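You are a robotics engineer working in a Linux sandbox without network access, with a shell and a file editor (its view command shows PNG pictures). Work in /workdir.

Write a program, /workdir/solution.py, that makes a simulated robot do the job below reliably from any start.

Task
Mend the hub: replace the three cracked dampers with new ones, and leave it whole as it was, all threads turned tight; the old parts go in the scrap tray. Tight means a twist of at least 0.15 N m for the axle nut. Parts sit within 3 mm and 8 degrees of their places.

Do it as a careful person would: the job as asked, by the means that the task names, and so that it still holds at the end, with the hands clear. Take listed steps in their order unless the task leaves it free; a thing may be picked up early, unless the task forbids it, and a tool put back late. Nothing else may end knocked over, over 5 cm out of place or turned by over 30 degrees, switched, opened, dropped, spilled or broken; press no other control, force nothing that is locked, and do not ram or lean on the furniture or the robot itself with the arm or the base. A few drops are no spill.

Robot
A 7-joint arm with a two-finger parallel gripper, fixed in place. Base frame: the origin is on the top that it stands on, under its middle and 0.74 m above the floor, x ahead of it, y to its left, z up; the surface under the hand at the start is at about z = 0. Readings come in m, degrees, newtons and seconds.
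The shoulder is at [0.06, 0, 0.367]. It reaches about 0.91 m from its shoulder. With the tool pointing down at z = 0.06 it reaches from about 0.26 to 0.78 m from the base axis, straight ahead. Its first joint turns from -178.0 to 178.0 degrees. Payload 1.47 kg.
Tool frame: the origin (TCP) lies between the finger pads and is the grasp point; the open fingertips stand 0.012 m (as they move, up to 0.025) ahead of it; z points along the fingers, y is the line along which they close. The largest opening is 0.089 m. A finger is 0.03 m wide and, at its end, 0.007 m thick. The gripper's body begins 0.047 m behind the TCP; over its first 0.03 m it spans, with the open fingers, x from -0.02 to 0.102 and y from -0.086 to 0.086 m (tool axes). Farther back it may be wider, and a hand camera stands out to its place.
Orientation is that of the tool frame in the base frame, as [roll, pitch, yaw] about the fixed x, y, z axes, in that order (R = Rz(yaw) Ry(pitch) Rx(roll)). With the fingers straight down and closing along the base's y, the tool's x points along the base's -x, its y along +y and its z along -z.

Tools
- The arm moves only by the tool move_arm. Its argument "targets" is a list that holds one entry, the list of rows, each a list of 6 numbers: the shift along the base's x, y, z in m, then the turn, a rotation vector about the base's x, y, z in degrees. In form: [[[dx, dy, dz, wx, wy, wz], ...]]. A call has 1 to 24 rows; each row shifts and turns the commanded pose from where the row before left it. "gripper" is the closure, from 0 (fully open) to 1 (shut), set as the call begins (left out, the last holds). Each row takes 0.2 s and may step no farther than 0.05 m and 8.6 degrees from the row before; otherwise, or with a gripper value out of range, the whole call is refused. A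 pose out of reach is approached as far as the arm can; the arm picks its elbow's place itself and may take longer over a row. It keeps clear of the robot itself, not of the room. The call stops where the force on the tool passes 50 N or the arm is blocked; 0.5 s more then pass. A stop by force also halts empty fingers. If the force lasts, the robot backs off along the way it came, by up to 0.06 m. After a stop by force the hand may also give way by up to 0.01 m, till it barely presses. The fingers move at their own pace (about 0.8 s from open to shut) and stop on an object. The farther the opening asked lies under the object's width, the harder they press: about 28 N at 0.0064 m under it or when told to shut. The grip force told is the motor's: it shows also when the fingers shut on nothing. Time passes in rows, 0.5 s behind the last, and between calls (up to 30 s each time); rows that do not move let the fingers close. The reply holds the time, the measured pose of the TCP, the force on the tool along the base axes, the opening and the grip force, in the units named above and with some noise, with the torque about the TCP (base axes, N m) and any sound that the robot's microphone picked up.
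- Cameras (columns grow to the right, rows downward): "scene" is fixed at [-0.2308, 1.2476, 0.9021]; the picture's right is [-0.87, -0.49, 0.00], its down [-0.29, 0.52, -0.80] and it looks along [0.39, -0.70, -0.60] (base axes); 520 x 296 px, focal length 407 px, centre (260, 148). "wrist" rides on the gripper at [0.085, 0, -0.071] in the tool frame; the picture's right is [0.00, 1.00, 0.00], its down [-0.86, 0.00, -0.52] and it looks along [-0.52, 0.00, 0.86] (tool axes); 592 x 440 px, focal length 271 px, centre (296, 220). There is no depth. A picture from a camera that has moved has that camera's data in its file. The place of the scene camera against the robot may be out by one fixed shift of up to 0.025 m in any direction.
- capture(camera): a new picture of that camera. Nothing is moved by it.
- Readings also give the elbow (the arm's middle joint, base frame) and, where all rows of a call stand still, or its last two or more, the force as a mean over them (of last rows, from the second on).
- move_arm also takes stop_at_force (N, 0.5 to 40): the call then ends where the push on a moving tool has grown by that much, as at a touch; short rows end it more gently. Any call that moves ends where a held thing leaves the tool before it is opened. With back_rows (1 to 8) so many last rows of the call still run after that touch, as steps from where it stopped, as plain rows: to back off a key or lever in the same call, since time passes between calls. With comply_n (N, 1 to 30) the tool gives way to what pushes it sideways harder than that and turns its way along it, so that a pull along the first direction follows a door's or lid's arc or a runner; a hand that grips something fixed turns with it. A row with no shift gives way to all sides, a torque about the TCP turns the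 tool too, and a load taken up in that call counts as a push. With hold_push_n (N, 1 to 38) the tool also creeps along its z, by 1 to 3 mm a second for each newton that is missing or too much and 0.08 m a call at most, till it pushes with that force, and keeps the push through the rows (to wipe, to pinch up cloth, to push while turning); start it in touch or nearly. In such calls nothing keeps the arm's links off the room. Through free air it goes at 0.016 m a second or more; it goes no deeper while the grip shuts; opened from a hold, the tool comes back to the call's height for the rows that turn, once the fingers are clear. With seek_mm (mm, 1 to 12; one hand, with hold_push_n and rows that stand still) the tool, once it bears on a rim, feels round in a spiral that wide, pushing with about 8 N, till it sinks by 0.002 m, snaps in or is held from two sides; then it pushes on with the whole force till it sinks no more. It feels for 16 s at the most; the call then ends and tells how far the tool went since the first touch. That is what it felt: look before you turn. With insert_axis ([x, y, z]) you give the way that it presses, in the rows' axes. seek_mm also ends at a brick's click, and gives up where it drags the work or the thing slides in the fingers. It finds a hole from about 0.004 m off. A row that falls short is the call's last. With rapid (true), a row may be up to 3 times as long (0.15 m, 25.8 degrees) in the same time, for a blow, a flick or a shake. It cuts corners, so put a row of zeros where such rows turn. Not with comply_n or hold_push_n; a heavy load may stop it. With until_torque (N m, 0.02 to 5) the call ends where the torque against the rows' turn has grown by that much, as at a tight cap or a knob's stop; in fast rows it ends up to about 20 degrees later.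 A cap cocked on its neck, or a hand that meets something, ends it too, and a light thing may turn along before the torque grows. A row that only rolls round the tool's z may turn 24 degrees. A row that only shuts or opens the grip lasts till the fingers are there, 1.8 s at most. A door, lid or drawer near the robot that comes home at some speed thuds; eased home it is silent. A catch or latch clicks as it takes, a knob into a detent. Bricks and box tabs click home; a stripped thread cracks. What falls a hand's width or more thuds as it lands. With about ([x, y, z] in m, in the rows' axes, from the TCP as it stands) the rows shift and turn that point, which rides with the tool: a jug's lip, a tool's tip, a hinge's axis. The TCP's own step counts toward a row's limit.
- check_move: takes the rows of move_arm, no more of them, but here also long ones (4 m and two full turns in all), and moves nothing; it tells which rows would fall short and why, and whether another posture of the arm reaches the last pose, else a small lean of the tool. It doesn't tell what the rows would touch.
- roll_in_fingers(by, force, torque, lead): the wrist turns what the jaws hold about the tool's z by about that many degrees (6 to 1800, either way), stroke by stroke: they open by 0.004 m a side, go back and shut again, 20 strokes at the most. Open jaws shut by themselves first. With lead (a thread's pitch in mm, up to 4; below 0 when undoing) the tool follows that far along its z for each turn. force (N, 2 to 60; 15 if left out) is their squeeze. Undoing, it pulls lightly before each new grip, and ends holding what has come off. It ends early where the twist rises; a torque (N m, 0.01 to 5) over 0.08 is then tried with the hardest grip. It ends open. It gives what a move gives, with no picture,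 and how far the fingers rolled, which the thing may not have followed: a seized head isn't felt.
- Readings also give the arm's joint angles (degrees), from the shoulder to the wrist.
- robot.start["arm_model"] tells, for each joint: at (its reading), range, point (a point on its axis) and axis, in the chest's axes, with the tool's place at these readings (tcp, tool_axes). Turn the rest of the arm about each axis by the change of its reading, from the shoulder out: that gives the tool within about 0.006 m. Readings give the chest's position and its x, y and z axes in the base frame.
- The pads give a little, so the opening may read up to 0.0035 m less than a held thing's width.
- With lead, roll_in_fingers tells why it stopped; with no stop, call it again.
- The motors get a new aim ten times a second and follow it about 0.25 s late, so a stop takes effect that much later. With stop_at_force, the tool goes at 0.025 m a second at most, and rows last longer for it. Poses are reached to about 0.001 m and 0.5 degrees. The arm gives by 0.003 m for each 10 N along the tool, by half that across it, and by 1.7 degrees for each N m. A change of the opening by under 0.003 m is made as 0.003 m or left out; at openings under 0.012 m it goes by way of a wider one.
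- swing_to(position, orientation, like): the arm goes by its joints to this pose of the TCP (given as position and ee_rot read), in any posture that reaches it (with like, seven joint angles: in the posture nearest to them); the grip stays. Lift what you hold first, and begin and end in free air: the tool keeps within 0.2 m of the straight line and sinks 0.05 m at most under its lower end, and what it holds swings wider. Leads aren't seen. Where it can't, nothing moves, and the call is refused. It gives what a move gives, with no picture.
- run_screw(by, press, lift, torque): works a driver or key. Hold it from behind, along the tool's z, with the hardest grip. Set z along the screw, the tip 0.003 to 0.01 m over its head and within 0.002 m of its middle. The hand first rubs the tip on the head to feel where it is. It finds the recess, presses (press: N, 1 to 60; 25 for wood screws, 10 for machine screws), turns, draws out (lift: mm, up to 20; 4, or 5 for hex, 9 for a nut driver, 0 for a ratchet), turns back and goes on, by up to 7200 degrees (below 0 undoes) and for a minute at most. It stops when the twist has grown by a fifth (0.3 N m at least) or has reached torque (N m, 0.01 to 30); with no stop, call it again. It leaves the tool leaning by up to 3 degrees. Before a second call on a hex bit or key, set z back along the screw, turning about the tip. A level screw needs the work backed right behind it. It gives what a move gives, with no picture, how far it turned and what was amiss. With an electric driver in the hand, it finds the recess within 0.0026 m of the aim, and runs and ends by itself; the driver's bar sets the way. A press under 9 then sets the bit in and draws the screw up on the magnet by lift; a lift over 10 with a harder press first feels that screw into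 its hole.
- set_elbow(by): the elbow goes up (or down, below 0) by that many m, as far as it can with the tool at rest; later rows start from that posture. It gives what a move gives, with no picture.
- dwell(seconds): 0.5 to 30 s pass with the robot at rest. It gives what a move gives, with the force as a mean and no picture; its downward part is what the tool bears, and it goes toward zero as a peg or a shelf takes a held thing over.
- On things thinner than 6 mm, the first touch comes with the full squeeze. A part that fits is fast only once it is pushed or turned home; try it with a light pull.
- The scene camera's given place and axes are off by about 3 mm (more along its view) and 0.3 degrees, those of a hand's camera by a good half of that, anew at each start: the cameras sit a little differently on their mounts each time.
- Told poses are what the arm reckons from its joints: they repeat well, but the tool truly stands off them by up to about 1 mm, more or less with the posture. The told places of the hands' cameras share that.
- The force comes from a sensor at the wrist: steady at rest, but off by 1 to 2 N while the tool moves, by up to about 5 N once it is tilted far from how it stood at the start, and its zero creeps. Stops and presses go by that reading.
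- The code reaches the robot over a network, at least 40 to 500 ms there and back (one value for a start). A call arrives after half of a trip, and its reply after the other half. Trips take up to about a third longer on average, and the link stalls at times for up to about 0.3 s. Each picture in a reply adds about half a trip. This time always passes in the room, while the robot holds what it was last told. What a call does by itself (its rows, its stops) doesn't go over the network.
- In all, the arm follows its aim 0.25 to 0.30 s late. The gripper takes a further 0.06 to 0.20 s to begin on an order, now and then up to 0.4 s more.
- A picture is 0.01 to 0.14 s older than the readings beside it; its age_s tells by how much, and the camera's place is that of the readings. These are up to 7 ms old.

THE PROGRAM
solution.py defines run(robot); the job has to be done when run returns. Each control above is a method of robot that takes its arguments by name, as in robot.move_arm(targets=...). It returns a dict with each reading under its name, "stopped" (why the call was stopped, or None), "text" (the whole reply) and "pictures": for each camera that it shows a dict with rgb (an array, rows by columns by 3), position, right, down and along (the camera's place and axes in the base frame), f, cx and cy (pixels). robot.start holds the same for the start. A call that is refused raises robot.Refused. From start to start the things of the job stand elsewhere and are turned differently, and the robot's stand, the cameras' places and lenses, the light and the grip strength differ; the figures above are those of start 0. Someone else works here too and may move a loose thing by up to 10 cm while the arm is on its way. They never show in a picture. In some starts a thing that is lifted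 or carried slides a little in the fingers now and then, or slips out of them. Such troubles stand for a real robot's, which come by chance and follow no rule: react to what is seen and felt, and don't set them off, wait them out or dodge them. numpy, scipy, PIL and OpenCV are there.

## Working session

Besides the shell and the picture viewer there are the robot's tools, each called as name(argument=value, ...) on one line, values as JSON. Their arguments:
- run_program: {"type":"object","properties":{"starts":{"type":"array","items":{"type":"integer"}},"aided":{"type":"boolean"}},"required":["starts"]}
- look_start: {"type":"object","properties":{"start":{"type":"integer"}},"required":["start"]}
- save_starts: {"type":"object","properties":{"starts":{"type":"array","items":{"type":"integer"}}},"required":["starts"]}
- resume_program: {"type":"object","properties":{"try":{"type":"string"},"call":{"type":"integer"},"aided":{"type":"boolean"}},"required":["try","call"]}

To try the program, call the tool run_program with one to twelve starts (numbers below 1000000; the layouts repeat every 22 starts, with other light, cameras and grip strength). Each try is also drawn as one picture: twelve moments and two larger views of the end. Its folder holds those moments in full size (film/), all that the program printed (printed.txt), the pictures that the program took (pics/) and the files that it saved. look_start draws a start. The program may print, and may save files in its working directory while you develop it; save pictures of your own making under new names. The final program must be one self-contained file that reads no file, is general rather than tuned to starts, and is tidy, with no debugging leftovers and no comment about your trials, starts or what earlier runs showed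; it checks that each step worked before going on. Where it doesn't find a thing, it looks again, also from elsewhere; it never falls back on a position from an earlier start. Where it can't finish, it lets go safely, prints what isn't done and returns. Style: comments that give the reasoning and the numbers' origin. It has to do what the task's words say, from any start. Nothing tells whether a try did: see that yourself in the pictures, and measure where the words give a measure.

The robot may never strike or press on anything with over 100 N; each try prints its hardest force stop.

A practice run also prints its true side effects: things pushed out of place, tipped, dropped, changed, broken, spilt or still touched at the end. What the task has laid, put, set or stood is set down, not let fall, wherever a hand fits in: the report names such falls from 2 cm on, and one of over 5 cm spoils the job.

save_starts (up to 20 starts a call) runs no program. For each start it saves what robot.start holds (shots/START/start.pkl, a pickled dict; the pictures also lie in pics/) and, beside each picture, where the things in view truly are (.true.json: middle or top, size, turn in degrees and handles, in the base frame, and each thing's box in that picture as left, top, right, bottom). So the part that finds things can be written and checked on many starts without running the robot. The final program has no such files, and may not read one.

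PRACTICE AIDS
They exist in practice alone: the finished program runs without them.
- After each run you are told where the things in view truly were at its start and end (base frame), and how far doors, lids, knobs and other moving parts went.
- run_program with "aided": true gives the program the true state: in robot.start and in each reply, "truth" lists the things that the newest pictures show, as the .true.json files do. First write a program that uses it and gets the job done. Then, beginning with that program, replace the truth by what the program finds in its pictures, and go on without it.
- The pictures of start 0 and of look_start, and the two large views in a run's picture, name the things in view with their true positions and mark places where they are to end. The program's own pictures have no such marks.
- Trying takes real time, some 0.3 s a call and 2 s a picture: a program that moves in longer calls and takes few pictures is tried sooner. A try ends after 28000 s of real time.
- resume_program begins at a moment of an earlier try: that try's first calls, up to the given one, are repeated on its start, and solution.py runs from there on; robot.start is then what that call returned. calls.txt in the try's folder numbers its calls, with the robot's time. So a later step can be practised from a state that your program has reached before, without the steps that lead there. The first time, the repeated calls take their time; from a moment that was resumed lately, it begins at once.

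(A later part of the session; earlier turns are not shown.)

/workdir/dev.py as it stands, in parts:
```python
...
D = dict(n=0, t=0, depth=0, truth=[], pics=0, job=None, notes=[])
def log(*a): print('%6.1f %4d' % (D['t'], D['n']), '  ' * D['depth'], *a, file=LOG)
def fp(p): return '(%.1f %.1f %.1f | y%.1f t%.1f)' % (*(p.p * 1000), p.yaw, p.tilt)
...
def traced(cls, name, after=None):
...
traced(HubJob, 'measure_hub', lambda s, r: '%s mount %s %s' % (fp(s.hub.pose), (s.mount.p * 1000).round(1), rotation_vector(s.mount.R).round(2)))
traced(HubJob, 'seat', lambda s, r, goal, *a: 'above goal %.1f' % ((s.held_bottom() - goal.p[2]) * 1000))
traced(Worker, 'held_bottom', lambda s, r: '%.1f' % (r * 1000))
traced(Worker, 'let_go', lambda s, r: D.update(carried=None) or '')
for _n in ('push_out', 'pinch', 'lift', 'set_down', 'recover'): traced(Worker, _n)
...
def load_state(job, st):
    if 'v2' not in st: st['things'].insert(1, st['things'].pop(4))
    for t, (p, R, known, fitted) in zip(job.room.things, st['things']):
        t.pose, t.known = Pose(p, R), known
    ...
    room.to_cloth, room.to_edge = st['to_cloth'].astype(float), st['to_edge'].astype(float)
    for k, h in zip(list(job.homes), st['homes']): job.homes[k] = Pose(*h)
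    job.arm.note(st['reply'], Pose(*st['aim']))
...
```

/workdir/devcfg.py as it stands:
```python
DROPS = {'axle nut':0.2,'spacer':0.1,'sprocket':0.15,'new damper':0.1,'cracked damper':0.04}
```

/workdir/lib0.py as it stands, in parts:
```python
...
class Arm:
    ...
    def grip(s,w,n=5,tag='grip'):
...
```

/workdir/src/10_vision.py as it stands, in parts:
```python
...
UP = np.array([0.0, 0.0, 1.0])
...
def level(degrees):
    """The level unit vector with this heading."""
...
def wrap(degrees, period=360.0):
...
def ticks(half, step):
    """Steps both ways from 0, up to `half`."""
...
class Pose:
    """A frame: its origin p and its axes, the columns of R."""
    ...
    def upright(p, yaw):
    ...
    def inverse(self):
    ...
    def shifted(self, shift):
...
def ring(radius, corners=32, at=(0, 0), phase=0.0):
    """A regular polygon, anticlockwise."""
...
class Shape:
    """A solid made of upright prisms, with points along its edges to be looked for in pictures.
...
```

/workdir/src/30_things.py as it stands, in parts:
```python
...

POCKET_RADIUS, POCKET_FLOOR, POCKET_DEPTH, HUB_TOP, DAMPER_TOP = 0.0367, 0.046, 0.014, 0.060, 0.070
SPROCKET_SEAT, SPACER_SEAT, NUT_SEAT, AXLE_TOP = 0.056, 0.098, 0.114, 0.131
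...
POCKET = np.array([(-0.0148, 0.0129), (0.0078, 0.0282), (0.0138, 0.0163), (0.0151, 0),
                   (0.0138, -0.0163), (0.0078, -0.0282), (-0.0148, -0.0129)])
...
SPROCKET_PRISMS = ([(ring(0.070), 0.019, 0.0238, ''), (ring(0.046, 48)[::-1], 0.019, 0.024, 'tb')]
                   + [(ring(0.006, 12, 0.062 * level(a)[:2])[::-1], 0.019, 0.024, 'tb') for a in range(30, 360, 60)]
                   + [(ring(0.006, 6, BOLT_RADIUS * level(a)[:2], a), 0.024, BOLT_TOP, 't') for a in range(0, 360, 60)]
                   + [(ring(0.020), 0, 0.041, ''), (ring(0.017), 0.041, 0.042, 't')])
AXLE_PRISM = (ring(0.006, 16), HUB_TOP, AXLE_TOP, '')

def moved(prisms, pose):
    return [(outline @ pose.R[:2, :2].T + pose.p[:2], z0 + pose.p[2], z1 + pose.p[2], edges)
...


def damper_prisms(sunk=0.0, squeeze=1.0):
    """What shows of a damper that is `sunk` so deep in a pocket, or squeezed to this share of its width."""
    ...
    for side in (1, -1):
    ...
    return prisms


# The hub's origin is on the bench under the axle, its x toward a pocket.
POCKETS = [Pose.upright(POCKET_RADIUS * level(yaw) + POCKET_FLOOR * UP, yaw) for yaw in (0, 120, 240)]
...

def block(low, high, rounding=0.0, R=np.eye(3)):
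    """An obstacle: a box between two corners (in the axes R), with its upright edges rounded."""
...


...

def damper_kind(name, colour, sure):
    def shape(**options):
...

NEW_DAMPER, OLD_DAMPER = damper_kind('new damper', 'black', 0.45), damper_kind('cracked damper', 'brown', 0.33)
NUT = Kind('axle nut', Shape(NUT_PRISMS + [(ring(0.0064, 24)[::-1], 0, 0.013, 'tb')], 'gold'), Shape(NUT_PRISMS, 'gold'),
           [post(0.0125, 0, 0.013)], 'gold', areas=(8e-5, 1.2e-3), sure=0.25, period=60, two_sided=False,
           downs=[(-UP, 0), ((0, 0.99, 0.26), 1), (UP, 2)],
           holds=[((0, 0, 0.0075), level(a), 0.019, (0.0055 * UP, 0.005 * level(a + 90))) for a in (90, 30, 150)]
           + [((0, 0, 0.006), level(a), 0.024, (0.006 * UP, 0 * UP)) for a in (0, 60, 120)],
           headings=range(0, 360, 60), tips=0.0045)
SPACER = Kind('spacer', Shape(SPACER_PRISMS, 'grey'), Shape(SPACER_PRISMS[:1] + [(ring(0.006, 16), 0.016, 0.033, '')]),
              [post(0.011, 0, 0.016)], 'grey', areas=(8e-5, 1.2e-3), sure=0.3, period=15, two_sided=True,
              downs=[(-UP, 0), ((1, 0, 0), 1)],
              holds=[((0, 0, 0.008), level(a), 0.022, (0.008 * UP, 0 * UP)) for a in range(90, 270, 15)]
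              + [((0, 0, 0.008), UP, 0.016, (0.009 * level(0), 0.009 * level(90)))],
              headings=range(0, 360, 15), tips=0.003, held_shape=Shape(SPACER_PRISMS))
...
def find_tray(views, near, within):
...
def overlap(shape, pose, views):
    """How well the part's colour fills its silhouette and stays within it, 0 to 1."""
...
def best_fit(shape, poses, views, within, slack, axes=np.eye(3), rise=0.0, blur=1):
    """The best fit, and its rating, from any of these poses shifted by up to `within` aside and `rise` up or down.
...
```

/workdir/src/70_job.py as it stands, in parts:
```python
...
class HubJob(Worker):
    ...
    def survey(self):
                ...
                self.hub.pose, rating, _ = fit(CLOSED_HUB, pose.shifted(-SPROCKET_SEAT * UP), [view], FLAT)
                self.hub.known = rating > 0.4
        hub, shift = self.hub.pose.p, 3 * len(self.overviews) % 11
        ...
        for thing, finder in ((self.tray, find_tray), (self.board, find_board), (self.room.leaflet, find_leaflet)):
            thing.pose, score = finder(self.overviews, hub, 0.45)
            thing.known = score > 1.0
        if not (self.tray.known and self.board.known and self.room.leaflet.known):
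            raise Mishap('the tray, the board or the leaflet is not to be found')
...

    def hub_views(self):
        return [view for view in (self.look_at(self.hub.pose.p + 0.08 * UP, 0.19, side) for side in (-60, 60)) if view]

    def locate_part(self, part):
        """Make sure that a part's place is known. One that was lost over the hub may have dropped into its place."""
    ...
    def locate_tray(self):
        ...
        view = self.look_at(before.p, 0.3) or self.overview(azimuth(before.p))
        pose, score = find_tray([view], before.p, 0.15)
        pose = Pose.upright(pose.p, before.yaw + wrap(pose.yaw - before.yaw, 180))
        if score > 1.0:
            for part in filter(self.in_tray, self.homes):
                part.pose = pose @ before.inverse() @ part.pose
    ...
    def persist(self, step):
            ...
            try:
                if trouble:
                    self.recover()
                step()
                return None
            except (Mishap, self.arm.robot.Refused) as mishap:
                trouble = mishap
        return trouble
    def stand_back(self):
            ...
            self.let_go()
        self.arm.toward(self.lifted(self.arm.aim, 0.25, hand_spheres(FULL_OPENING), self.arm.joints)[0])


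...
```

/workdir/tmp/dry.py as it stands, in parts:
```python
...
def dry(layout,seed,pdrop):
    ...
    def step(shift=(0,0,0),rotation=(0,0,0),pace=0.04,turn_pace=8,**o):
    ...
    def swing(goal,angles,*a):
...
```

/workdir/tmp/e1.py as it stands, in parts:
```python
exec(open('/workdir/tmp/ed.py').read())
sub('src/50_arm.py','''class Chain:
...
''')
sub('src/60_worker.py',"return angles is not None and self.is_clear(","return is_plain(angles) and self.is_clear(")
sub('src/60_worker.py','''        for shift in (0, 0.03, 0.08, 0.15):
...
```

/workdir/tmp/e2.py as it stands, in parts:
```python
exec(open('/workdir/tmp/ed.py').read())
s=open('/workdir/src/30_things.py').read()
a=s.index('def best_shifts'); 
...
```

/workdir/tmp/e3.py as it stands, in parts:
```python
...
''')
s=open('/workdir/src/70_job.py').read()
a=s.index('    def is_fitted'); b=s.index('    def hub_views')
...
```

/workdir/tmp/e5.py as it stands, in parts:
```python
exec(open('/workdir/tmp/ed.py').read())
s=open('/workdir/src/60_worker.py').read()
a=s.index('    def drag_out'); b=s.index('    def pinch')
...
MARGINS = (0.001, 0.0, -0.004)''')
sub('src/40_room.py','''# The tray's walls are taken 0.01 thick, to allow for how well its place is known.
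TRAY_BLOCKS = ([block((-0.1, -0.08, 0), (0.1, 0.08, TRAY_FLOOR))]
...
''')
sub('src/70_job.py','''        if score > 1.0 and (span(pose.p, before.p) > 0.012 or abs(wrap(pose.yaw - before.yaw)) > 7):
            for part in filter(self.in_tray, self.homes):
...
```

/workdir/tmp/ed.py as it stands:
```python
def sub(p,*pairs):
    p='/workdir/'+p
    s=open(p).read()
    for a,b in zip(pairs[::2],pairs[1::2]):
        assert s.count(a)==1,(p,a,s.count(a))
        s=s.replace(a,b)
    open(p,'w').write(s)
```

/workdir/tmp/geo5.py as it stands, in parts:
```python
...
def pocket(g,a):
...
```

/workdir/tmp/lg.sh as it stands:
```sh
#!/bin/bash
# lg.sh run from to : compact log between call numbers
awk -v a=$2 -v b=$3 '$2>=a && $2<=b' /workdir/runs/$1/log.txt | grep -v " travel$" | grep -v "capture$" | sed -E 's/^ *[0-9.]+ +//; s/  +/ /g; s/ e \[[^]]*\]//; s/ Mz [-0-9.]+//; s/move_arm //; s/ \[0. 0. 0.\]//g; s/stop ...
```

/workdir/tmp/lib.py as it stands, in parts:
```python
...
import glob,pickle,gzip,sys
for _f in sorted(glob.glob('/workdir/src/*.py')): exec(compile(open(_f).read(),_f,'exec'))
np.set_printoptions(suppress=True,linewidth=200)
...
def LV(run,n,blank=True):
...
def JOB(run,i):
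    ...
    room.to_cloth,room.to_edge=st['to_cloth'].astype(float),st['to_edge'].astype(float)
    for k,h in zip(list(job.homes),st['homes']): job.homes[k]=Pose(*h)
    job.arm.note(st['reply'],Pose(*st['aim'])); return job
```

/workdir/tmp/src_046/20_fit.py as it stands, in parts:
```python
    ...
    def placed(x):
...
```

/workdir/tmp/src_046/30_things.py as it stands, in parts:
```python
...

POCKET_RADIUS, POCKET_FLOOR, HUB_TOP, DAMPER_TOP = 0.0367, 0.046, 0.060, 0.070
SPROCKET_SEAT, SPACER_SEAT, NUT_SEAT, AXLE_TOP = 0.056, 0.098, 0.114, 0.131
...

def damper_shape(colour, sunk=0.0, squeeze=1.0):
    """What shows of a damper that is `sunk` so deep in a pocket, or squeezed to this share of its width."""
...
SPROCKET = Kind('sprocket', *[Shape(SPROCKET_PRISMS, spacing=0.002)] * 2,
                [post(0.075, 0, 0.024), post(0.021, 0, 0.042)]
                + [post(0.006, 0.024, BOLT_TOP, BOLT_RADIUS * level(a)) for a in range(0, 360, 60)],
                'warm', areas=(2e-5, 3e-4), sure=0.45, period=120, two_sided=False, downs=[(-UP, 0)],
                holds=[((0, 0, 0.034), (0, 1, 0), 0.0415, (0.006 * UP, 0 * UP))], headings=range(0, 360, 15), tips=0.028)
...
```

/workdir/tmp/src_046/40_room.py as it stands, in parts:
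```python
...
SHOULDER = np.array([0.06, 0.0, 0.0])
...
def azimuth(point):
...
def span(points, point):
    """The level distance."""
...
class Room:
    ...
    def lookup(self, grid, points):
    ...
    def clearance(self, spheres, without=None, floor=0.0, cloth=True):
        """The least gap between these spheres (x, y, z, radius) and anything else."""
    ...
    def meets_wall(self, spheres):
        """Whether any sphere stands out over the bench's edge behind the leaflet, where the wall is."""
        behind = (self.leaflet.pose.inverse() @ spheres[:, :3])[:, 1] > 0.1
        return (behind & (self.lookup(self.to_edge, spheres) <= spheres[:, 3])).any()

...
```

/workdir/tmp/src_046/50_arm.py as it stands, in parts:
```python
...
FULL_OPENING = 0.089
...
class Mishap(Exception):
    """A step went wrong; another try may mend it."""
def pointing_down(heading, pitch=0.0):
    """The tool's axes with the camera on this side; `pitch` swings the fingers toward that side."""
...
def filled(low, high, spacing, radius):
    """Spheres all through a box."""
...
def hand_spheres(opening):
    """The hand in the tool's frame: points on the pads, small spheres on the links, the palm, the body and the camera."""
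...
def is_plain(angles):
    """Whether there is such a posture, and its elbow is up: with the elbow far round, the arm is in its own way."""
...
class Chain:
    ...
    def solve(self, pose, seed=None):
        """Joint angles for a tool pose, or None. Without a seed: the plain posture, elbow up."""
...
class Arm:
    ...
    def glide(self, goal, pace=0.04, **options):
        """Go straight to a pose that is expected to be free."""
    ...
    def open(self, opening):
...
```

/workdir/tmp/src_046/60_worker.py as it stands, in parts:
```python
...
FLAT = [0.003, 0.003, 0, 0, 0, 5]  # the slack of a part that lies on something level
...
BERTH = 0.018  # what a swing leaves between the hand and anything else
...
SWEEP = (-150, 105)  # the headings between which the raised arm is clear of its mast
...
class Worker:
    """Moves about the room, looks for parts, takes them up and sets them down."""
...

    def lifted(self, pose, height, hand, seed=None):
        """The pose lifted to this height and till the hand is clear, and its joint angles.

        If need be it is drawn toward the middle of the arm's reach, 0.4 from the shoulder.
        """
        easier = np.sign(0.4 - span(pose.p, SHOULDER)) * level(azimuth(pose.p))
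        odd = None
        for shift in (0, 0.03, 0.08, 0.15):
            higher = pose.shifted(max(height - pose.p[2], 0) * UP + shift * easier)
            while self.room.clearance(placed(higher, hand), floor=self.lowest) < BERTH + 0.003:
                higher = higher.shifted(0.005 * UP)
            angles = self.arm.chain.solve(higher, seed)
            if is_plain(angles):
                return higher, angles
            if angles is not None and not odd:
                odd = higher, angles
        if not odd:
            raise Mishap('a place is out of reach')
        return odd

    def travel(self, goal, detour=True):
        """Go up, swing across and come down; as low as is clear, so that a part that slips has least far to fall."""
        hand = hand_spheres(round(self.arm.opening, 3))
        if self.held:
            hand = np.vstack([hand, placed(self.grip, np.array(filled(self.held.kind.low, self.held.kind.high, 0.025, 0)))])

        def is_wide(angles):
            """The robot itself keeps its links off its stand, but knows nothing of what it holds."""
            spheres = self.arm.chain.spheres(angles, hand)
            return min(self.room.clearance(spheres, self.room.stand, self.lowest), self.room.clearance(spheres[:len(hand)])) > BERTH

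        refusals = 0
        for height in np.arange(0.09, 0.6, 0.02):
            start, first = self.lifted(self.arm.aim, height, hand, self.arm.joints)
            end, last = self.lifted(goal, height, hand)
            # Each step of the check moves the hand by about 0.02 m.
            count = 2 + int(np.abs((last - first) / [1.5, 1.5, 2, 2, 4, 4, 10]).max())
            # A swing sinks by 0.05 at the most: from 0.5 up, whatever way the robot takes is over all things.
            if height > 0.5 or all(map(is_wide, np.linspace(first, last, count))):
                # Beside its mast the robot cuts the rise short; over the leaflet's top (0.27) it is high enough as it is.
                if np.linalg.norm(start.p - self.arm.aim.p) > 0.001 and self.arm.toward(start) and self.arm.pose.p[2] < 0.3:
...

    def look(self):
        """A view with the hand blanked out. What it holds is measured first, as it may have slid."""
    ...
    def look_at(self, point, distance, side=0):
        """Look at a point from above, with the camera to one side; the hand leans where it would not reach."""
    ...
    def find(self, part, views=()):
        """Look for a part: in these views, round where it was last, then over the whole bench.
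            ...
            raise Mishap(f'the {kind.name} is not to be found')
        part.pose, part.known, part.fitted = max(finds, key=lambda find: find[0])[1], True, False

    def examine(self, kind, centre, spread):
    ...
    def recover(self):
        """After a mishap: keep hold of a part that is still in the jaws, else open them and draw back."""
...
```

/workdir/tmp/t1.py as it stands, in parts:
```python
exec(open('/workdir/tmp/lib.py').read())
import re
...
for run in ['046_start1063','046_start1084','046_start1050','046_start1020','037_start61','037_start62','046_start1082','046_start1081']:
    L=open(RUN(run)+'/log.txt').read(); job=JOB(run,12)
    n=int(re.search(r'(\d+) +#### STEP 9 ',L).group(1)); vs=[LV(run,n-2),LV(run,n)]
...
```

```bash
cd /workdir; cat > tmp/e.py <<'E'
exec(open('/workdir/tmp/ed.py').read())
import re
old=open('/workdir/tmp/src_046/30_things.py').read(); new=open('/workdir/src/30_things.py').read()
a=new.index('def damper_prisms'); b=new.index('def block(')
new=new[:a]+'''# The hub's origin is on the bench under the axle, its x toward a pocket. Open, it shows flange, body and bearing.
POCKETS = [Pose.upright(POCKET_RADIUS * level(yaw) + POCKET_FLOOR * UP, yaw) for yaw in (0, 120, 240)]
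OPEN_HUB = Shape([(ring(0.065, 48), 0.040, 0.044, 't'), (ring(0.058, 48), 0.044, HUB_TOP, 't'),
                  (ring(0.016), 0.044, HUB_TOP, 't'), AXLE_PRISM]
                 + [((pocket @ np.c_[POCKET, np.zeros(len(POCKET))])[:, :2], POCKET_FLOOR, HUB_TOP, 't') for pocket in POCKETS],
                 spacing=0.002)
CLOSED_HUB = Shape([(outline, z0 + SPROCKET_SEAT, z1 + SPROCKET_SEAT, edges) for outline, z0, z1, edges in SPROCKET_PRISMS]
                   + [(ring(0.012), SPACER_SEAT, 0.127, ''), AXLE_PRISM], spacing=0.002)


'''+new[b:]
a=new.index('def moved('); b=new.index("# The hub's origin"); new=new[:a].rstrip('\n')+'\n\n'+new[b:]
a=new.index('def damper_kind'); b=new.index('NEW_DAMPER, OLD_DAMPER')
new=new[:a]+old[old.index('def damper_shape'):old.index('NEW_DAMPER, OLD_DAMPER')]+new[b:]
new=new.replace('POCKET_FLOOR, POCKET_DEPTH, HUB_TOP, DAMPER_TOP = 0.0367, 0.046, 0.014, 0.060','POCKET_FLOOR, HUB_TOP, DAMPER_TOP = 0.0367, 0.046, 0.060')
open('/workdir/src/30_things.py','w').write(new)
E
python3 tmp/e.py; diff tmp/src_046/30_things.py src/30_things.py | head -50; cat > tmp/ovl.py <<'E'
import sys
SRC=sys.argv[1]
exec(open('/workdir/tmp/lib.py').read().replace('/workdir/src/',SRC+'/'))
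import re
K={k.name:k for k in (NUT,SPACER,NEW_DAMPER,OLD_DAMPER)}; out={}
for run in sorted(glob.glob('/workdir/runs/046*')+glob.glob('/workdir/runs/037*')+glob.glob('/workdir/runs/036*')):
    L=open(run+'/log.txt').read()
    for m in re.finditer(r'confirm ([a-z ]+)\n[^\n]*capture\n[^\n]*? (\d+) +best_fit \(([-\d.]+) ([-\d.]+) ([-\d.]+) \| y([-\d.]+) t0.0\)',L):
        if m.group(1) not in K: continue
        k=K[m.group(1)]; v=LV(run,int(m.group(2))); p=Pose.upright(np.array(m.groups()[2:5],float)/1e3,float(m.group(6)))
        t=[t for t in v.d['truth'] or [] if 'centre' in t and np.linalg.norm(t['centre']-p@k.middle)<0.004]
        if t: out.setdefault(k.name,[]).append((round(overlap(k.shape,p,[v]),2),os.path.basename(run)[9:]+'#'+m.group(2)))
for k,r in out.items(): r.sort(); print(k,len(r),r[:5],'p25 %.2f med %.2f'%(r[len(r)//4][0],r[len(r)//2][0]))
E
python3 tmp/ovl.py /workdir/tmp/src_046 > tmp/o1.txt & python3 tmp/ovl.py /workdir/src > tmp/o2.txt; wait; cat tmp/o1.txt tmp/o2.txt
```

```text
15a16,17
> POCKET = np.array([(-0.0148, 0.0129), (0.0078, 0.0282), (0.0138, 0.0163), (0.0151, 0),
>                    (0.0138, -0.0163), (0.0078, -0.0282), (-0.0148, -0.0129)])
25,32c27,34
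< 
< def raised(prisms, height):
<     return [(outline, z0 + height, z1 + height, edges) for outline, z0, z1, edges in prisms]
< 
< 
< # The hub's origin is on the bench under the axle, its x toward a pocket.
< CLOSED_HUB = Shape(raised(SPROCKET_PRISMS, SPROCKET_SEAT) + [(ring(0.012), SPACER_SEAT, 0.127, ''), AXLE_PRISM],
<                    spacing=0.002)
---
> # The hub's origin is on the bench under the axle, its x toward a pocket. Open, it shows flange, body and bearing.
> POCKETS = [Pose.upright(POCKET_RADIUS * level(yaw) + POCKET_FLOOR * UP, yaw) for yaw in (0, 120, 240)]
> OPEN_HUB = Shape([(ring(0.065, 48), 0.040, 0.044, 't'), (ring(0.058, 48), 0.044, HUB_TOP, 't'),
>                   (ring(0.016), 0.044, HUB_TOP, 't'), AXLE_PRISM]
>                  + [((pocket @ np.c_[POCKET, np.zeros(len(POCKET))])[:, :2], POCKET_FLOOR, HUB_TOP, 't') for pocket in POCKETS],
>                  spacing=0.002)
> CLOSED_HUB = Shape([(outline, z0 + SPROCKET_SEAT, z1 + SPROCKET_SEAT, edges) for outline, z0, z1, edges in SPROCKET_PRISMS]
>                    + [(ring(0.012), SPACER_SEAT, 0.127, ''), AXLE_PRISM], spacing=0.002)
175,178c177,180
<     """The usable pixels of a colour. The bands are wide, as the light and the colour cast vary."""
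<     hue, sat, val = cv2.split(cv2.cvtColor(view.smoothed / 255, cv2.COLOR_RGB2HSV))
<     # Where the picture is overexposed, colours fade toward cyan, yellow and white.
<     burnt = val > 0.97
---
>     """The usable pixels of a colour. The bands are wide, for shade and shine."""
>     hue, sat, val = hsv(view.plain)
>     # Where the picture is overexposed, colours fade toward cyan, yellow and white: a bolt is then a white speck.
>     burnt = view.smoothed.max(2) > 247
180,182c182,183
<     blue = (hue > 172) & (hue < 220) & (sat > np.where(burnt, 0.09, 0.13)) & (val > 0.15)
<     # The bench fills much of every picture and gives the level of the light.
<     val = val / (np.percentile(val[blue], 60) if blue.sum() > 2000 else 0.58) * 0.58
---
>     specks = cv2.morphologyEx((view.smoothed[..., 0] > 240).astype(np.uint8), cv2.MORPH_TOPHAT,
>                               cv2.getStructuringElement(cv2.MORPH_ELLIPSE, (11, 11))) > 0
184c185
<         'blue': lambda: blue & (val > 0.2),
---
>         'blue': lambda: (hue > 172) & (hue < 220) & (sat > np.where(burnt, 0.09, 0.17)) & (val > 0.2),
189c190
<         'warm': lambda: view.smoothed[..., :2].min(2) - view.smoothed[..., 2] > 18,
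---
>         'warm': lambda: (view.plain[..., :2].min(2) - view.plain[..., 2] > 18) | specks,
249c250
<     Gives the pose and a score, which is near 2 where all the points are seen and agree.
---
>     Gives the pose, and the share of the points on it that show its colour.
axle nut 48 [(0.76, '1039#121'), (0.85, '1039#598'), (0.85, '1082#459'), (0.86, '1063#320'), (0.86, '1081#101')] p25 0.91 med 0.92
spacer 42 [(0.0, '1039#138'), (0.0, '1039#580'), (1.0, '1020#141'), (1.0, '1020#379'), (1.0, '1024#137')] p25 1.00 med 1.00
cracked damper 66 [(0.72, '1063#197'), (0.84, '1039#260'), (0.84, '1039#297'), (0.84, '1082#281'), (0.85, '1063#161')] p25 0.91 med 0.96
new damper 137 [(0.83, '1050#381'), (0.85, '1081#261'), (0.86, '1039#340'), (0.87, '1050#423'), (0.88, '56#253')] p25 0.93 med 0.96
axle nut 48 [(0.85, '1039#121'), (0.85, '1081#101'), (0.85, '1081#338'), (0.87, '1063#320'), (0.88, '1084#107')] p25 0.91 med 0.93
spacer 42 [(1.0, '1020#141'), (1.0, '1020#379'), (1.0, '1024#137'), (1.0, '1039#138'), (1.0, '1039#580')] p25 1.00 med 1.00
cracked damper 66 [(0.73, '1063#197'), (0.85, '1082#281'), (0.86, '50#222'), (0.88, '1084#250'), (0.88, '58#258')] p25 0.93 med 0.97
new damper 137 [(0.87, '64#272'), (0.88, '1081#261'), (0.88, '56#253'), (0.9, '1024#270'), (0.9, '1063#238')] p25 0.94 med 0.96
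```

```bash
cd /workdir; tmp/lg.sh 046_start1020 288 312 200 | grep -v "best_fit\|measure_grip\|held_bottom$"; echo ...; tmp/lg.sh 046_start1020 343 348 200;  tmp/lg.sh 046_start1020 107 111 200
```

```text
288 . d=4x [ 0.3 -23.1 55.3] -> [ 55.5 389.4 93.2] F[-0.5, -0.5, 0.2] w 0.0392 ff 0.2 
288 = 
288 confirm new damper
289 = (66.6 415.5 14.0 | y46.5 t90.0) TRUTH d=[-0.2 0.4 -0. ] yaw -180.0 tilt 90
289 pinch new damper
289 choose_grasp new damper 0
289 = (-11.8 0.0 19.5 | y0.0 t100.0) w 0.053 open 0.069
290 . d=1x [ 0. 0. 16.6] -> [ 55.6 389.4 109.7] F[-0.4, -0.5, 0.0] w 0.0392 ff 0.0 
291 . swing_to dq=3 q=[99, 16, -3, 139, -20, 28, -67] -> [ 36.8 416. 109.7] F[-0.3, 0.1, -0.1] w 0.0392 ff 0.1 
292 . d=1x [ 0. 0. -25.1] -> [ 36.6 415.8 85. ] F[-0.4, -0.5, -0.4] w 0.0392 ff 0.1 
293 . gripper=0.22 d=1x -> [ 37.1 415.6 84.9] F[-0.28, -0.38, -0.27] w 0.0692 ff 0.1 
293 confirm new damper
294 = (67.0 415.1 14.0 | y46.3 t90.0) TRUTH d=[ 0.1 0. -0. ] yaw -180.0 tilt 90
295 . saf=4.0 d=6x [ 4.7 -0.2 -24.7] [ 0. 0. -0.2] -> [ 42. 415.5 60.2] F[-0.7, -0.1, -0.1] w 0.0692 ff 0.1 
296 . saf=4.0 d=9x [ 6.1 0. -34.4] -> [ 48. 415.7 25.6] F[-0.7, -0.4, -0.3] w 0.0692 ff 0.1 
297 . gripper=1.0 d=1x -> [ 47.9 415.6 25.9] F[-0.73, -0.46, 0.02] w 0.052 ff 27.2 
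297 lift new damper 0.035
298 . d=3x [ 0. 0. 35.] -> [ 48.1 414.9 61.3] F[-0.4, -0.2, -0.8] w 0.052 ff 27.6 
299 = (-17.19 -0.27 15.34 | [ 0.2 -79.7 0.8]) rate 0.84 TRUTH d=[ 0.9 -0.2 0.1] yaw 91.0 tilt 90
299 can_seat
299 = False
299 set_down
300 . d=3x [ 0. 0. 89.2] -> [ 47.4 415.1 149.8] F[-0.9, -0.1, -0.3] w 0.052 ff 27.8 
301 . swing_to dq=0 q=[46, 19, 19, 142, 79, 55, -156] -> [ 62.8 411.2 149.8] F[-0.2, 0.2, 0.5] w 0.052 ff 27.2 
302 . d=3x [ 0. 0. -63.1] -> [ 62.9 411.7 86.1] F[0.5, 0.8, 0.4] w 0.052 ff 27.2 
303 = (-17.24 -0.30 15.53 | [ -0.2 -79.6 0.9]) rate 0.86 TRUTH d=[-0.2 -0.3 -0.9] yaw 149.0 tilt 160
304 . saf=4.0 d=10x [ 0. 0. -48.] -> [ 62.6 410.9 41.4] F[0.5, 0.2, 0.9] w 0.052 ff 27.3 stopped in row 10: TOUCH as was asked
304 = 14.4
304 MISHAP something is in the way of the new damper
304 recover
305 . gripper=1.0 d=1x -> [ 62.4 411. 41.5] F[0.35, 0.25, 0.72] w 0.052 ff 27.0 
305 fit_part new damper
305 locate_part new damper
305 take_for_seating new damper
305 can_seat
305 = False
305 set_down
306 . d=2x [ 0. 0. 68.6] -> [ 62.9 410.7 110.2] F[0.1, 0.3, 0.5] w 0.052 ff 27.0 
307 . swing_to dq=2 q=[75, 24, -2, 142, 106, 56, -165] -> [ 31.9 439.7 110.3] F[-0.2, 0.0, 0.6] w 0.052 ff 27.5 
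308 . d=1x [ 0. 0. -23.] -> [ 31.8 439.7 86.7] F[0.0, 0.1, 0.8] w 0.052 ff 26.7 
309 = (-17.93 -0.68 15.37 | [ 11.4 -78. -9.4]) rate 0.73 TRUTH d=[-0.6 0.9 -1.3] yaw 135.0 tilt 161
310 . saf=4.0 d=10x [ 0. 0. -48.] -> [ 31.9 440.4 39.1] F[-0.1, 0.0, 0.7] w 0.052 ff 27.2 
311 . saf=4.0 d=13x [ 0. 0. -24.] -> [ 32.2 439.9 26.4] F[0.3, 0.2, 1.7] w 0.052 ff 26.5 stopped in row 9: TOUCH as was asked
311 = -1.1
311 let_go
312 . gripper=0.24 d=1x -> [ 32.2 439.8 26.3] F[-0.05, 0.1, 1.23] w 0.0676 ff 0.1 
...
343 . saf=4.0 d=9x [ 0. 0. -35.] -> [-19.3 640.3 51.6] F[0.0, -0.1, -0.2] w 0.0576 ff 0.1 
344 . gripper=1.0 d=1x -> [-19.5 640.4 51.8] F[0.02, 0.03, -0.04] w 0.0416 ff 27.9 
344 lift sprocket 0.035
345 . d=3x [ 0. 0. 35.] -> [-20. 640.1 86.3] F[0.0, -0.1, -6.8] w 0.0416 ff 27.5 
346 measure_grip
346 best_fit (-19.8 640.2 34.7 | y21.8 t0.2) rating 0.76
346 = (-0.21 -0.05 51.63 | [-0.2 -0. -0.2]) rate 0.76 TRUTH d=[ 0.1 0.2 -0.3] yaw 22.0 tilt 0
346 can_seat
346 = True
346 seat 0.131 0.058
347 . d=3x [ 0. 0. 83.4] -> [-19.5 640.2 170. ] F[-0.6, 0.2, -0.5] w 0.0 ff 14.3 stopped in row 3: the held thing left the tool
347 MISHAP the part slipped
347 recover
348 . gripper=1.0 d=1x -> [-19.6 640.3 170. ] F[-0.44, 0.13, -0.56] w 0.0 ff 14.8 
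107 . saf=4.0 d=5x [ 0. 0. -25.] -> [265. 446.6 160.9] F[-0.1, 0.0, 0.1] w 0.0384 ff 0.1 
108 . saf=4.0 d=9x [ 0. 0. -35.] -> [265.5 447. 125.8] F[-0.7, -0.2, 0.0] w 0.0384 ff 0.0 
109 . gripper=1.0 d=1x -> [265.5 447.1 126. ] F[-0.69, -0.16, 0.1] w 0.0216 ff 28.5 
109 lift spacer 0.141
110 . d=4x [ 0. 0. 43.] -> [265.4 446.7 169.5] F[-0.1, -0.2, -0.3] w 0.0 ff 20.7 stopped in row 4: the held thing left the tool
110 MISHAP the part slipped
110 recover
111 . gripper=1.0 d=1x -> [265.5 446.9 169.6] F[-0.06, -0.17, -0.34] w 0.0 ff 21.3 
```

```bash
cd /workdir; cat > tmp/e.py <<'E'
exec(open('/workdir/tmp/ed.py').read())
s=open('/workdir/src/60_worker.py').read()
a=s.index('    def lifted('); b=s.index('    def look(self)')
s=s[:a]+'''    def lifted(self, pose, height, hand, seed=None):
        """The pose lifted to this height and till the hand is clear, and its joint angles.

        If need be it is drawn toward the middle of the arm's reach, 0.4 from the shoulder, where the slanting way is free.
        """
        easier = np.sign(0.4 - span(pose.p, SHOULDER)) * level(azimuth(pose.p))
        odd = None
        for shift in (0, 0.03, 0.08, 0.15):
            higher = pose.shifted(max(height - pose.p[2], 0) * UP + shift * easier)
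            while self.room.clearance(placed(higher, hand), floor=self.lowest) < BERTH + 0.003:
                higher = higher.shifted(0.005 * UP)
            if shift:
                gaps = [self.room.clearance(placed(Pose(p, pose.R), hand)) for p in np.linspace(pose.p, higher.p, 25)]
                if min(gaps) < min(gaps[0] - 0.001, 0.005):
                    continue
            angles = self.arm.chain.solve(higher, seed)
            if is_plain(angles):
                return higher, angles
            if angles is not None and not odd:
                odd = higher, angles
        return odd or (None, None)

    def cross(self, goal, tries):
        """Go up, swing across and come down; as low as is clear, so that a part that slips has least far to fall.

        Tells whether the robot found a way in so many tries.
        """
        hand = hand_spheres(round(self.arm.opening, 3))
        if self.held:
            hand = np.vstack([hand, placed(self.grip, np.array(filled(self.held.kind.low, self.held.kind.high, 0.025, 0)))])

        def is_wide(angles, height):
            """The robot itself keeps its links off its stand, but knows nothing of what it holds."""
            spheres = self.arm.chain.spheres(angles, hand)
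            gap = min(self.room.clearance(spheres, self.room.stand, self.lowest), self.room.clearance(spheres[:len(hand)]))
            # A swing sinks by 0.05 at the most: from 0.5 up, whatever way the robot takes is over all things.
            return (gap > BERTH or height > 0.5) and not self.room.meets_wall(spheres)

        def is_open(first, last, height):
            # Each step of the check moves the hand by about 0.02 m.
            count = 2 + int(np.abs((last - first) / [1.5, 1.5, 2, 2, 4, 4, 10]).max())
            return all(is_wide(angles, height) for angles in np.linspace(first, last, count)[1:])

        for height in np.arange(0.09, 0.6, 0.02):
            start, first = self.lifted(self.arm.aim, height, hand, self.arm.joints)
            end, last = self.lifted(goal, height, hand)
            if not (start and end and is_open(first, last, height)):
                continue
            if np.linalg.norm(start.p - self.arm.aim.p) > 0.001:
                # Beside its mast the robot cuts the rise short; over the leaflet's top (0.27) it is high enough as it is.
                if self.arm.toward(start) and self.arm.pose.p[2] < 0.3:
                    raise Mishap('the hand was held up on its way')
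                # On the way up the arm picks its elbow's place itself, which may make for another swing.
                if np.abs(self.arm.joints - first).max() > 15 and not is_open(self.arm.joints, last, height):
                    continue
            if self.arm.swing(end, last):
                if np.linalg.norm(goal.p - end.p) > 0.001:
                    self.arm.glide(goal, 0.03)
                return True
            tries -= 1
            if not tries:
                break
        return False

    def travel(self, goal):
        """Close to the robot one posture may not lead to the next, and far out the arc between them may meet the wall.

        Then the way is by a plain posture out in the open.
        """
        if not self.cross(goal, 2):
            toward = np.clip(azimuth(self.arm.aim.p), *SWEEP)
            if not (self.cross(Pose(SHOULDER + 0.44 * level(toward) + 0.38 * UP, pointing_down(toward)), 8) and self.cross(goal, 8)):
                raise Mishap('the arm finds no way')

'''+s[b:]
open('/workdir/src/60_worker.py','w').write(s)
sub('src/60_worker.py','''        part.pose, part.known, part.fitted = max(finds, key=lambda find: find[0])[1], True, False
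''','''        pose = max(finds, key=lambda find: find[0])[1]
        if kind is SPROCKET:
            # It looks the same every 60 degrees; likeliest it has turned least.
            pose = pose @ Pose.upright((0, 0, 0), 60 * round((part.pose.yaw - pose.yaw) / 60))
        part.pose, part.known, part.fitted = pose, True, False
''')
sub('src/40_room.py','''        return (behind & (self.lookup(self.to_edge, spheres) <= spheres[:, 3])).any()''','''        return self.leaflet.known and (behind & (self.lookup(self.to_edge, spheres) <= spheres[:, 3])).any()''')
sub('src/70_job.py','''self.hub.known = rating > 0.4''','''self.hub.known = rating > 0.35''')
sub('src/70_job.py','''            thing.pose, score = finder(self.overviews, hub, 0.45)
            thing.known = score > 1.0
''','''            thing.pose, share = finder(self.overviews, hub, 0.45)
            # Much of a thing may be hidden or out of the pictures.
            thing.known = share > 0.1
''')
sub('src/70_job.py','''        pose, score = find_tray([view], before.p, 0.15)''','''        pose, share = find_tray([view], before.p, 0.15)''')
sub('src/70_job.py','''        if score > 1.0:
''','''        if share > 0.4:
''')
sub('src/70_job.py','''    def hub_views(self):
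        return [view for view in (self.look_at(self.hub.pose.p + 0.08 * UP, 0.19, side) for side in (-60, 60)) if view]
''','''    def hub_views(self, distance=0.19):
        return [view for view in (self.look_at(self.hub.pose.p + 0.08 * UP, distance, side) for side in (-60, 60)) if view]

    def locate_hub(self):
        """The hub stands loose, and may have been pushed with all that is in it. If it is far off, look from farther."""
        shape = CLOSED_HUB if self.sprocket.fitted else OPEN_HUB
        for distance, within in ((0.19, 0.02), (0.35, 0.11), (0.19, 0.02)):
            before, views = self.hub.pose, self.hub_views(distance)
            poses = [before @ Pose.upright((0, 0, 0), yaw) for yaw in ticks(25, 5)]
            pose, rating = best_fit(shape, poses, views, within, FLAT, blur=2) if views else (before, 0)
            # The first measure is the finer one, so it stands unless this one is clearly another.
            if rating > 0.4 and (span(pose.p, before.p) > 0.0007 or abs(wrap(pose.yaw - before.yaw)) > 1.5):
                self.hub.pose = pose
                for part in self.homes:
                    if part.fitted:
                        part.pose = pose @ before.inverse() @ part.pose
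            if rating > 0.4 and distance < 0.2:
                return
''')
sub('src/70_job.py','''                if trouble:
                    self.recover()
                step()
''','''                if trouble:
                    self.recover()
                    if self.mount and not self.held:
                        self.locate_hub()
                step()
''')
sub('src/70_job.py','''        self.arm.toward(self.lifted(self.arm.aim, 0.25, hand_spheres(FULL_OPENING), self.arm.joints)[0])
''','''        self.arm.step(max(0.25 - self.arm.aim.p[2], 0) * UP)
''')
E
python3 tmp/e.py; cat tmp/dry.py | head -70
```

```text
exec(open('/workdir/tmp/lib.py').read())
import time
RUNS={0:'016_start0',2:'025_start24',4:'033_start48',5:'034_start49',6:'033_start50',7:'033_start51',8:'033_start52',9:'033_start53',10:'033_start54',11:'034_start55',12:'034_start56',13:'034_start57',14:'034_start58',15:'034_start59',16:'027_start38',18:'025_start40',19:'025_start41'}
exec(open('/workdir/tmp/dry_more.py').read()) if os.path.exists('/workdir/tmp/dry_more.py') else None
def dry(layout,seed,pdrop):
    rng=np.random.default_rng(seed); job=JOB(RUNS[layout],5); arm=job.arm; notes=[]; S=dict(w=0,true={},maxh=0,j3=0,grasps=0,head=[])
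    def goto(pose,angles=None):
        a=arm.chain.solve(pose,arm.joints if angles is None else angles)
        if a is None:
            lim=arm.chain.limits.copy(); arm.chain.limits=lim+[[-9],[9]]; a=arm.chain.solve(pose,arm.joints); arm.chain.limits=lim
        if a is None: notes.append('IK %s'%pose.p.round(2)); a=arm.joints
        arm.pose=arm.aim=pose; arm.joints=a; S['j3']=max(S['j3'],abs(a[2]))
    def step(shift=(0,0,0),rotation=(0,0,0),pace=0.04,turn_pace=8,**o):
        if 'gripper' in o:
            arm.opening=(1-o['gripper'])*FULL_OPENING if o['gripper']<1 else S['w']; arm.reply['finger_force']=28*(o['gripper']==1)
            if o['gripper']<1: S['w']=0
        new=arm.aim.nudged(np.r_[shift,np.radians(rotation)]); stopped=False
        if job.held and 'stop_at_force' in o:
            p=new@job.grip; mid=p@job.held.kind.middle
            fl=job.home(job.held).p[2]+(0.008 if job.held is job.nut else 0) if span(p.p,job.home(job.held).p)<0.004 else job.room.floor(mid)
            b=job.held.kind.bottom(p)
            if b<fl: new=new.shifted((fl-b)*UP); stopped=True
        goto(new); return stopped
    def swing(goal,angles,*a):
        if job.held:
            k=job.held.kind; S['maxh']=max(S['maxh'],k.bottom(goal@job.grip),job.held_bottom())
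            if rng.random()<pdrop:
                mid=arm.chain.forward(arm.joints+rng.random()*(angles-arm.joints)); part=job.held; at=mid[0]@job.grip@k.middle
                for it in range(200):
                    place=at+rng.normal(0,0.02+it*0.001,3); down=k.rests[rng.integers(len(k.rests))][0] if rng.random()<0.6 else -UP
                    pose=k.laid(turn(UP,rng.uniform(0,360))@swing_between(down,-UP),place,job.room.floor(place)+0.0005)
                    if job.room.gaps(pose@k.shape.corners).min()>0 and job.room.lookup(job.room.to_edge,place)>0.02: break
                S['true'][part]=job.settled(k,pose); S['w']=arm.opening=arm.width=0; goto(mid[0])
                notes.append('DROP %s t%.0f z%.0f'%(k.name,pose.tilt,pose.p[2]*1000)); raise Mishap('slip')
        goto(goal,angles); return True
    arm.step,arm.swing=step,swing
    job.look=lambda: None; job.confirm=lambda p: None; job.locate_tray=lambda: None; job.unscrew=lambda: None
    cg=job.choose_grasp
    def choose_grasp(part,side,goal):
        r=cg(part,side,goal); S['next']=r[1]; S['grasps']+=1
        if part.kind is NEW_DAMPER: S['head'].append(int(abs(r[0].yaw)>90))
        return r
    job.choose_grasp=choose_grasp
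    op=arm.open
    def open_(o): op(o); S['w']=S.pop('next',0)
    arm.open=open_
    def is_fitted(part,views):
        part.known=part.fitted=part not in S['true'] and span(part.pose.p,job.home(part).p)<0.004
        if part.fitted and part is not job.nut: part.pose=job.home(part)
        return part.fitted
    job.is_fitted=is_fitted
    def find(part,views=()):
        part.pose,part.known,part.fitted=S['true'].pop(part,part.pose),True,False
    job.find=find
    def pockets():
        for p in job.cracked: p.pose,p.known,p.fitted=job.home(p),True,True
    if rng.random()<0.5: job.hub.pose,job.homes[job.sprocket]=job.hub.pose@Pose.upright((0,0,0),60),Pose.upright(SPROCKET_SEAT*UP,-60)
    job.find_pockets=pockets; job.check_scrap=lambda: None
    def screw():
        job.locate_part(job.nut); job.take_for_seating(job.nut); job.seat(job.round_goal(job.nut,STROKE/2),AXLE_TOP,AXLE_TOP-0.006); job.let_go()
    job.screw_on=screw
    t0=time.time(); res='ok'
    for i,(name,st) in enumerate(job.steps()):
        if i<5: continue
        trouble=None
        for n in range(15):
            try:
                if trouble: job.recover()
                st(); break
            except Mishap as e:
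```

```bash
cd /workdir; cat > tmp/e.py <<'E'
exec(open('/workdir/tmp/ed.py').read())
s=open('/workdir/src/70_job.py').read()
a=s.index('    def hub_views('); b=s.index('    def locate_part(')
s=s[:a]+'''    def hub_views(self, hub=None, distance=0.19):
        centre = (hub or self.hub.pose).p + 0.08 * UP
        return [view for view in (self.look_at(centre, distance, side) for side in (-60, 60)) if view]

    def locate_hub(self):
        """The hub stands loose, and may have been pushed with all that is in it. If it is gone, look from farther off."""
        shape, before = CLOSED_HUB if self.sprocket.fitted else OPEN_HUB, self.hub.pose
        pose = before
        for distance, within in ((0.19, 0.02), (0.35, 0.11), (0.19, 0.02)):
            views = self.hub_views(pose, distance)
            starts = [Pose.upright(pose.p, yaw) for yaw in range(0, 120, 5)]
            pose, rating = best_fit(shape, starts, views, within, FLAT, blur=2) if views else (pose, 0)
            if rating > 0.4 and distance < 0.2:
                turned = wrap(pose.yaw - before.yaw, 60)
                # The first measure is the finer one, so it stands unless this one is clearly another.
                if span(pose.p, before.p) > 0.0007 or abs(turned) > 1.5:
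                    self.hub.pose = Pose.upright(pose.p, before.yaw + turned)
                    for part in self.homes:
                        if part.fitted:
                            part.pose = self.hub.pose @ before.inverse() @ part.pose
                return

'''+s[b:]
open('/workdir/src/70_job.py','w').write(s)
sub('src/60_worker.py','''        return odd or (None, None)
''','''        return odd
''')
sub('src/60_worker.py','''        """The pose lifted to this height and till the hand is clear, and its joint angles.
''','''        """The pose lifted to this height and till the hand is clear, and its joint angles; None if out of reach.
''')
s=open('/workdir/src/60_worker.py').read()
a=s.index('        def is_wide('); b=s.index('    def travel(')
s=s[:a]+'''        def is_wide(angles, is_high):
            """The robot itself keeps its links off its stand, but knows nothing of what it holds."""
            spheres = self.arm.chain.spheres(angles, hand)
            gap = min(self.room.clearance(spheres, self.room.stand, self.lowest), self.room.clearance(spheres[:len(hand)]))
            return (is_high or gap > BERTH) and not self.room.meets_wall(spheres)

        def is_open(start, first, end, last):
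            # Each step of the check moves the hand by about 0.02 m.
            count = 2 + int(np.abs((last - first) / [1.5, 1.5, 2, 2, 4, 4, 10]).max())
            # A swing sinks by 0.05 at the most: from 0.5 up, whatever way the robot takes is over all things.
            return all(is_wide(angles, min(start.p[2], end.p[2]) > 0.5) for angles in np.linspace(first, last, count)[1:])

        for height in np.arange(0.09, 0.6, 0.02):
            start, first = self.lifted(self.arm.aim, height, hand, self.arm.joints) or (self.arm.aim, self.arm.joints)
            end, last = self.lifted(goal, height, hand) or (None, None)
            if not (end and is_open(start, first, end, last)):
                continue
            if np.linalg.norm(start.p - self.arm.aim.p) > 0.001:
                # Beside its mast the robot cuts the rise short; over the leaflet's top (0.27) it is high enough as it is.
                if self.arm.toward(start) and self.arm.pose.p[2] < 0.3:
                    raise Mishap('the hand was held up on its way')
                # On the way up the arm picks its elbow's place itself, which may make for another swing.
                if np.abs(self.arm.joints - first).max() > 15 and not is_open(start, self.arm.joints, end, last):
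                    continue
            if self.arm.swing(end, last):
                if np.linalg.norm(goal.p - end.p) > 0.001:
                    self.arm.glide(goal, 0.03)
                return True
            tries -= 1
            if not tries:
                break
        return False

'''+s[b:]
open('/workdir/src/60_worker.py','w').write(s)
sub('dev.py',"traced(HubJob, 'seat',","traced(HubJob, 'locate_hub', lambda s, r: fp(s.hub.pose))\ntraced(HubJob, 'seat',")
sub('dev.py',"traced(Worker, 'held_bottom', lambda s, r: '%.1f' % (r * 1000))\n","""_cross = Worker.cross
def cross(self, goal, tries):
    r = _cross(self, goal, tries)
    if not r: log('NO WAY', fp(goal)); D['notes'].append('#%d NOWAY' % D['n'])
    return r
Worker.cross = cross
""")
E
python3 tmp/e.py; sed -n 70,100p tmp/dry.py; cat tmp/dry0.py | head -30
```

```text
            except Mishap as e:
                trouble=e
                if str(e)!='slip': notes.append('%d:%s'%(i,str(e)[:40]))
                if time.time()-t0>150 or (len(notes)>3 and len(set(notes[-4:]))==1 and n>3 and 'get at' not in str(e)): n=99; break
        else: n=99
        if n==99: res='FAIL %d'%i; pickle.dump([(t.pose.p,t.pose.R,t.known) for t in job.room.things],open('/workdir/tmp/dryfail_%d_%d.pkl'%(layout,seed),'wb')); break
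    print(layout,seed,res,'%.0fs'%(time.time()-t0),'grasps',S['grasps'],'maxh %.2f j3 %.0f'%(S['maxh'],S['j3']),''.join(map(str,S['head'])),'; '.join(n for i,n in enumerate(notes) if not i or n!=notes[i-1])[:260],flush=True)
    return job
if __name__=='__main__' and len(sys.argv)>1:
    for seed in eval(sys.argv[2]):
        for l in (eval(sys.argv[3]) if len(sys.argv)>3 else RUNS): dry(l,seed*100+l,float(sys.argv[1]))
exec(open('/workdir/tmp/lib.py').read())
for d in sorted(glob.glob('/workdir/shots/*/start.pkl'))[:26:3]:
    st=pickle.load(open(d,'rb')); job=HubJob(Fake(st)); arm=job.arm
    def step(shift=(0,0,0),rotation=(0,0,0),pace=0.04,turn_pace=8,**o):
        new=arm.aim.nudged(np.r_[shift,np.radians(rotation)]); a=arm.chain.solve(new,arm.joints); arm.pose=arm.aim=new; arm.joints=arm.joints if a is None else a; return False
    def swing(goal,angles,*a): arm.pose=arm.aim=goal; arm.joints=angles; return True
    arm.step,arm.swing=step,swing; job.look=lambda:None
    t=time.time()
    for s in (0,30,-30,-60): job.overview(azimuth(arm.pose.p)+s)
    print(d[-14:],'%.1f'%(time.time()-t),arm.pose.p.round(2))
```

```bash
cd /workdir; cat > tmp/e.py <<'E'
exec(open('/workdir/tmp/ed.py').read())
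sub('tmp/dry.py','''        if job.held and 'stop_at_force' in o:''','''        if 'stop_at_force' not in o and np.linalg.norm(np.array(shift)[:2])>0.02:
            h=hand_spheres(round(arm.opening,3))
            if job.held: h=np.vstack([h,np.c_[job.grip@job.held.kind.shape.points,np.zeros(len(job.held.kind.shape.points))]])
            g=[job.room.clearance(placed(Pose(p,arm.aim.R),h),cloth=False) for p in np.linspace(arm.aim.p,new.p,20)]
            if min(g)<min(g[0],g[-1],0.002)-0.001: notes.append('LEG %.0f'%(1000*min(g)))
        if job.held and 'stop_at_force' in o:''')
sub('tmp/dry.py','''    cg=job.choose_grasp
''','''    cg=job.choose_grasp; cr=job.cross
    def cross(g,t):
        r=cr(g,t)
        if not r: notes.append('NOWAY %s'%g.p.round(2))
        return r
    job.cross=cross
''')
E
python3 tmp/e.py; (timeout 560 python3 tmp/dry.py 0 "[1,2]" > tmp/d1.txt 2>&1 &  timeout 560 python3 tmp/dry.py 0.15 "[3,4]" > tmp/d2.txt 2>&1; wait); wc -l tmp/d1.txt tmp/d2.txt; grep -hE "FAIL|LEG|NOWAY|IK|Error|[0-9]:" tmp/d1.txt tmp/d2.txt | cut -c1-260; awk '{print $7,$9}' tmp/d1.txt | sort | uniq -c | sort -k3 -n | tail -5
```

```text
  3 tmp/d1.txt
  3 tmp/d2.txt
  6 total
0 100 FAIL 9 152s grasps 3 maxh 0.16 j3 0  9:the fingers cannot get at the cracked da
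2 102 FAIL 9 159s grasps 3 maxh 0.16 j3 0  9:the fingers cannot get at the cracked da
4 104 FAIL 9 151s grasps 3 maxh 0.16 j3 0  9:the fingers cannot get at the cracked da
0 300 FAIL 9 150s grasps 3 maxh 0.16 j3 0  9:the fingers cannot get at the cracked da
2 302 FAIL 9 159s grasps 3 maxh 0.16 j3 0  9:the fingers cannot get at the cracked da
4 304 FAIL 9 151s grasps 3 maxh 0.16 j3 0  9:the fingers cannot get at the cracked da
      3 3 0.16
```

```bash
cd /workdir; sed -i "s/zip(list(job.homes),st\['homes'\])/zip(list(job.homes)[:3],st['homes'])/" tmp/lib.py; sed -i "s/zip(list(job.homes), st\['homes'\])/zip(list(job.homes)[:3], st['homes'])/" dev.py; (timeout 560 python3 tmp/dry.py 0 "[1,2]" > tmp/d1.txt 2>&1 &  timeout 560 python3 tmp/dry.py 0.15 "[3,4]" > tmp/d2.txt 2>&1; wait); wc -l tmp/d1.txt tmp/d2.txt; grep -hE "FAIL|LEG|NOWAY|IK|Error|[0-9]:" tmp/d1.txt tmp/d2.txt | cut -c1-260; cut -c1-70 tmp/d1.txt | sort -k10 -n | tail -8
```

```text
  34 tmp/d1.txt
  28 tmp/d2.txt
  62 total
5 305 ok 36s grasps 28 maxh 0.16 j3 20 0000011001 DROP cracked damper t0 z5; DROP cracked damper t90 z14; DROP new damper t0 z60; DROP new damper t0 z10; DROP new damper t0 z0; DROP axle nut t105 z13; 17:the axle nut will not come upright; DROP axle nut t0 z0
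6 306 ok 65s grasps 18 maxh 0.31 j3 36 000 DROP spacer t90 z11; DROP cracked damper t0 z5; 10:the fingers cannot get at the cracked da; DROP cracked damper t0 z5; IK [ 0.42 -0.24  0.09]; IK [ 0.42 -0.24  0.04]; IK [ 0.42 -0.24  0.03]; IK [ 0.37 -0.21  0.06]; D
14 314 ok 28s grasps 29 maxh 0.18 j3 28 0100100011 DROP cracked damper t90 z14; DROP new damper t90 z14; DROP new damper t0 z60; DROP new damper t90 z74; DROP new damper t90 z14; DROP axle nut t105 z13; 17:the axle nut will not come upright; DROP axle nut t0 z
8 408 ok 26s grasps 22 maxh 0.16 j3 48 0111000111 DROP sprocket t0 z0; DROP cracked damper t90 z74; LEG -2; DROP cracked damper t0 z60; DROP new damper t0 z10; DROP new damper t90 z23; DROP new damper t90 z14; DROP new damper t0 z0; DROP new damper t90 z14
11 411 ok 24s grasps 25 maxh 0.16 j3 49 001 DROP axle nut t105 z93; 17:the axle nut will not come upright; DROP axle nut t105 z13; 17:the axle nut will not come upright; DROP axle nut t0 z0
8 208 ok 11s grasps 15 maxh 0.16 j3 34 011101 
10 110 ok 12s grasps 13 maxh 0.16 j3 39 0010 
10 210 ok 12s grasps 13 maxh 0.16 j3 39 0010 
11 111 ok 7s grasps 12 maxh 0.16 j3 49 001 
11 211 ok 7s grasps 12 maxh 0.16 j3 49 001 
2 102 ok 10s grasps 14 maxh 0.16 j3 66 01100 
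2 202 ok 9s grasps 14 maxh 0.16 j3 66 01100 
12 212 ok 7s grasps 13 maxh 0.16 j3 114 0000 
```

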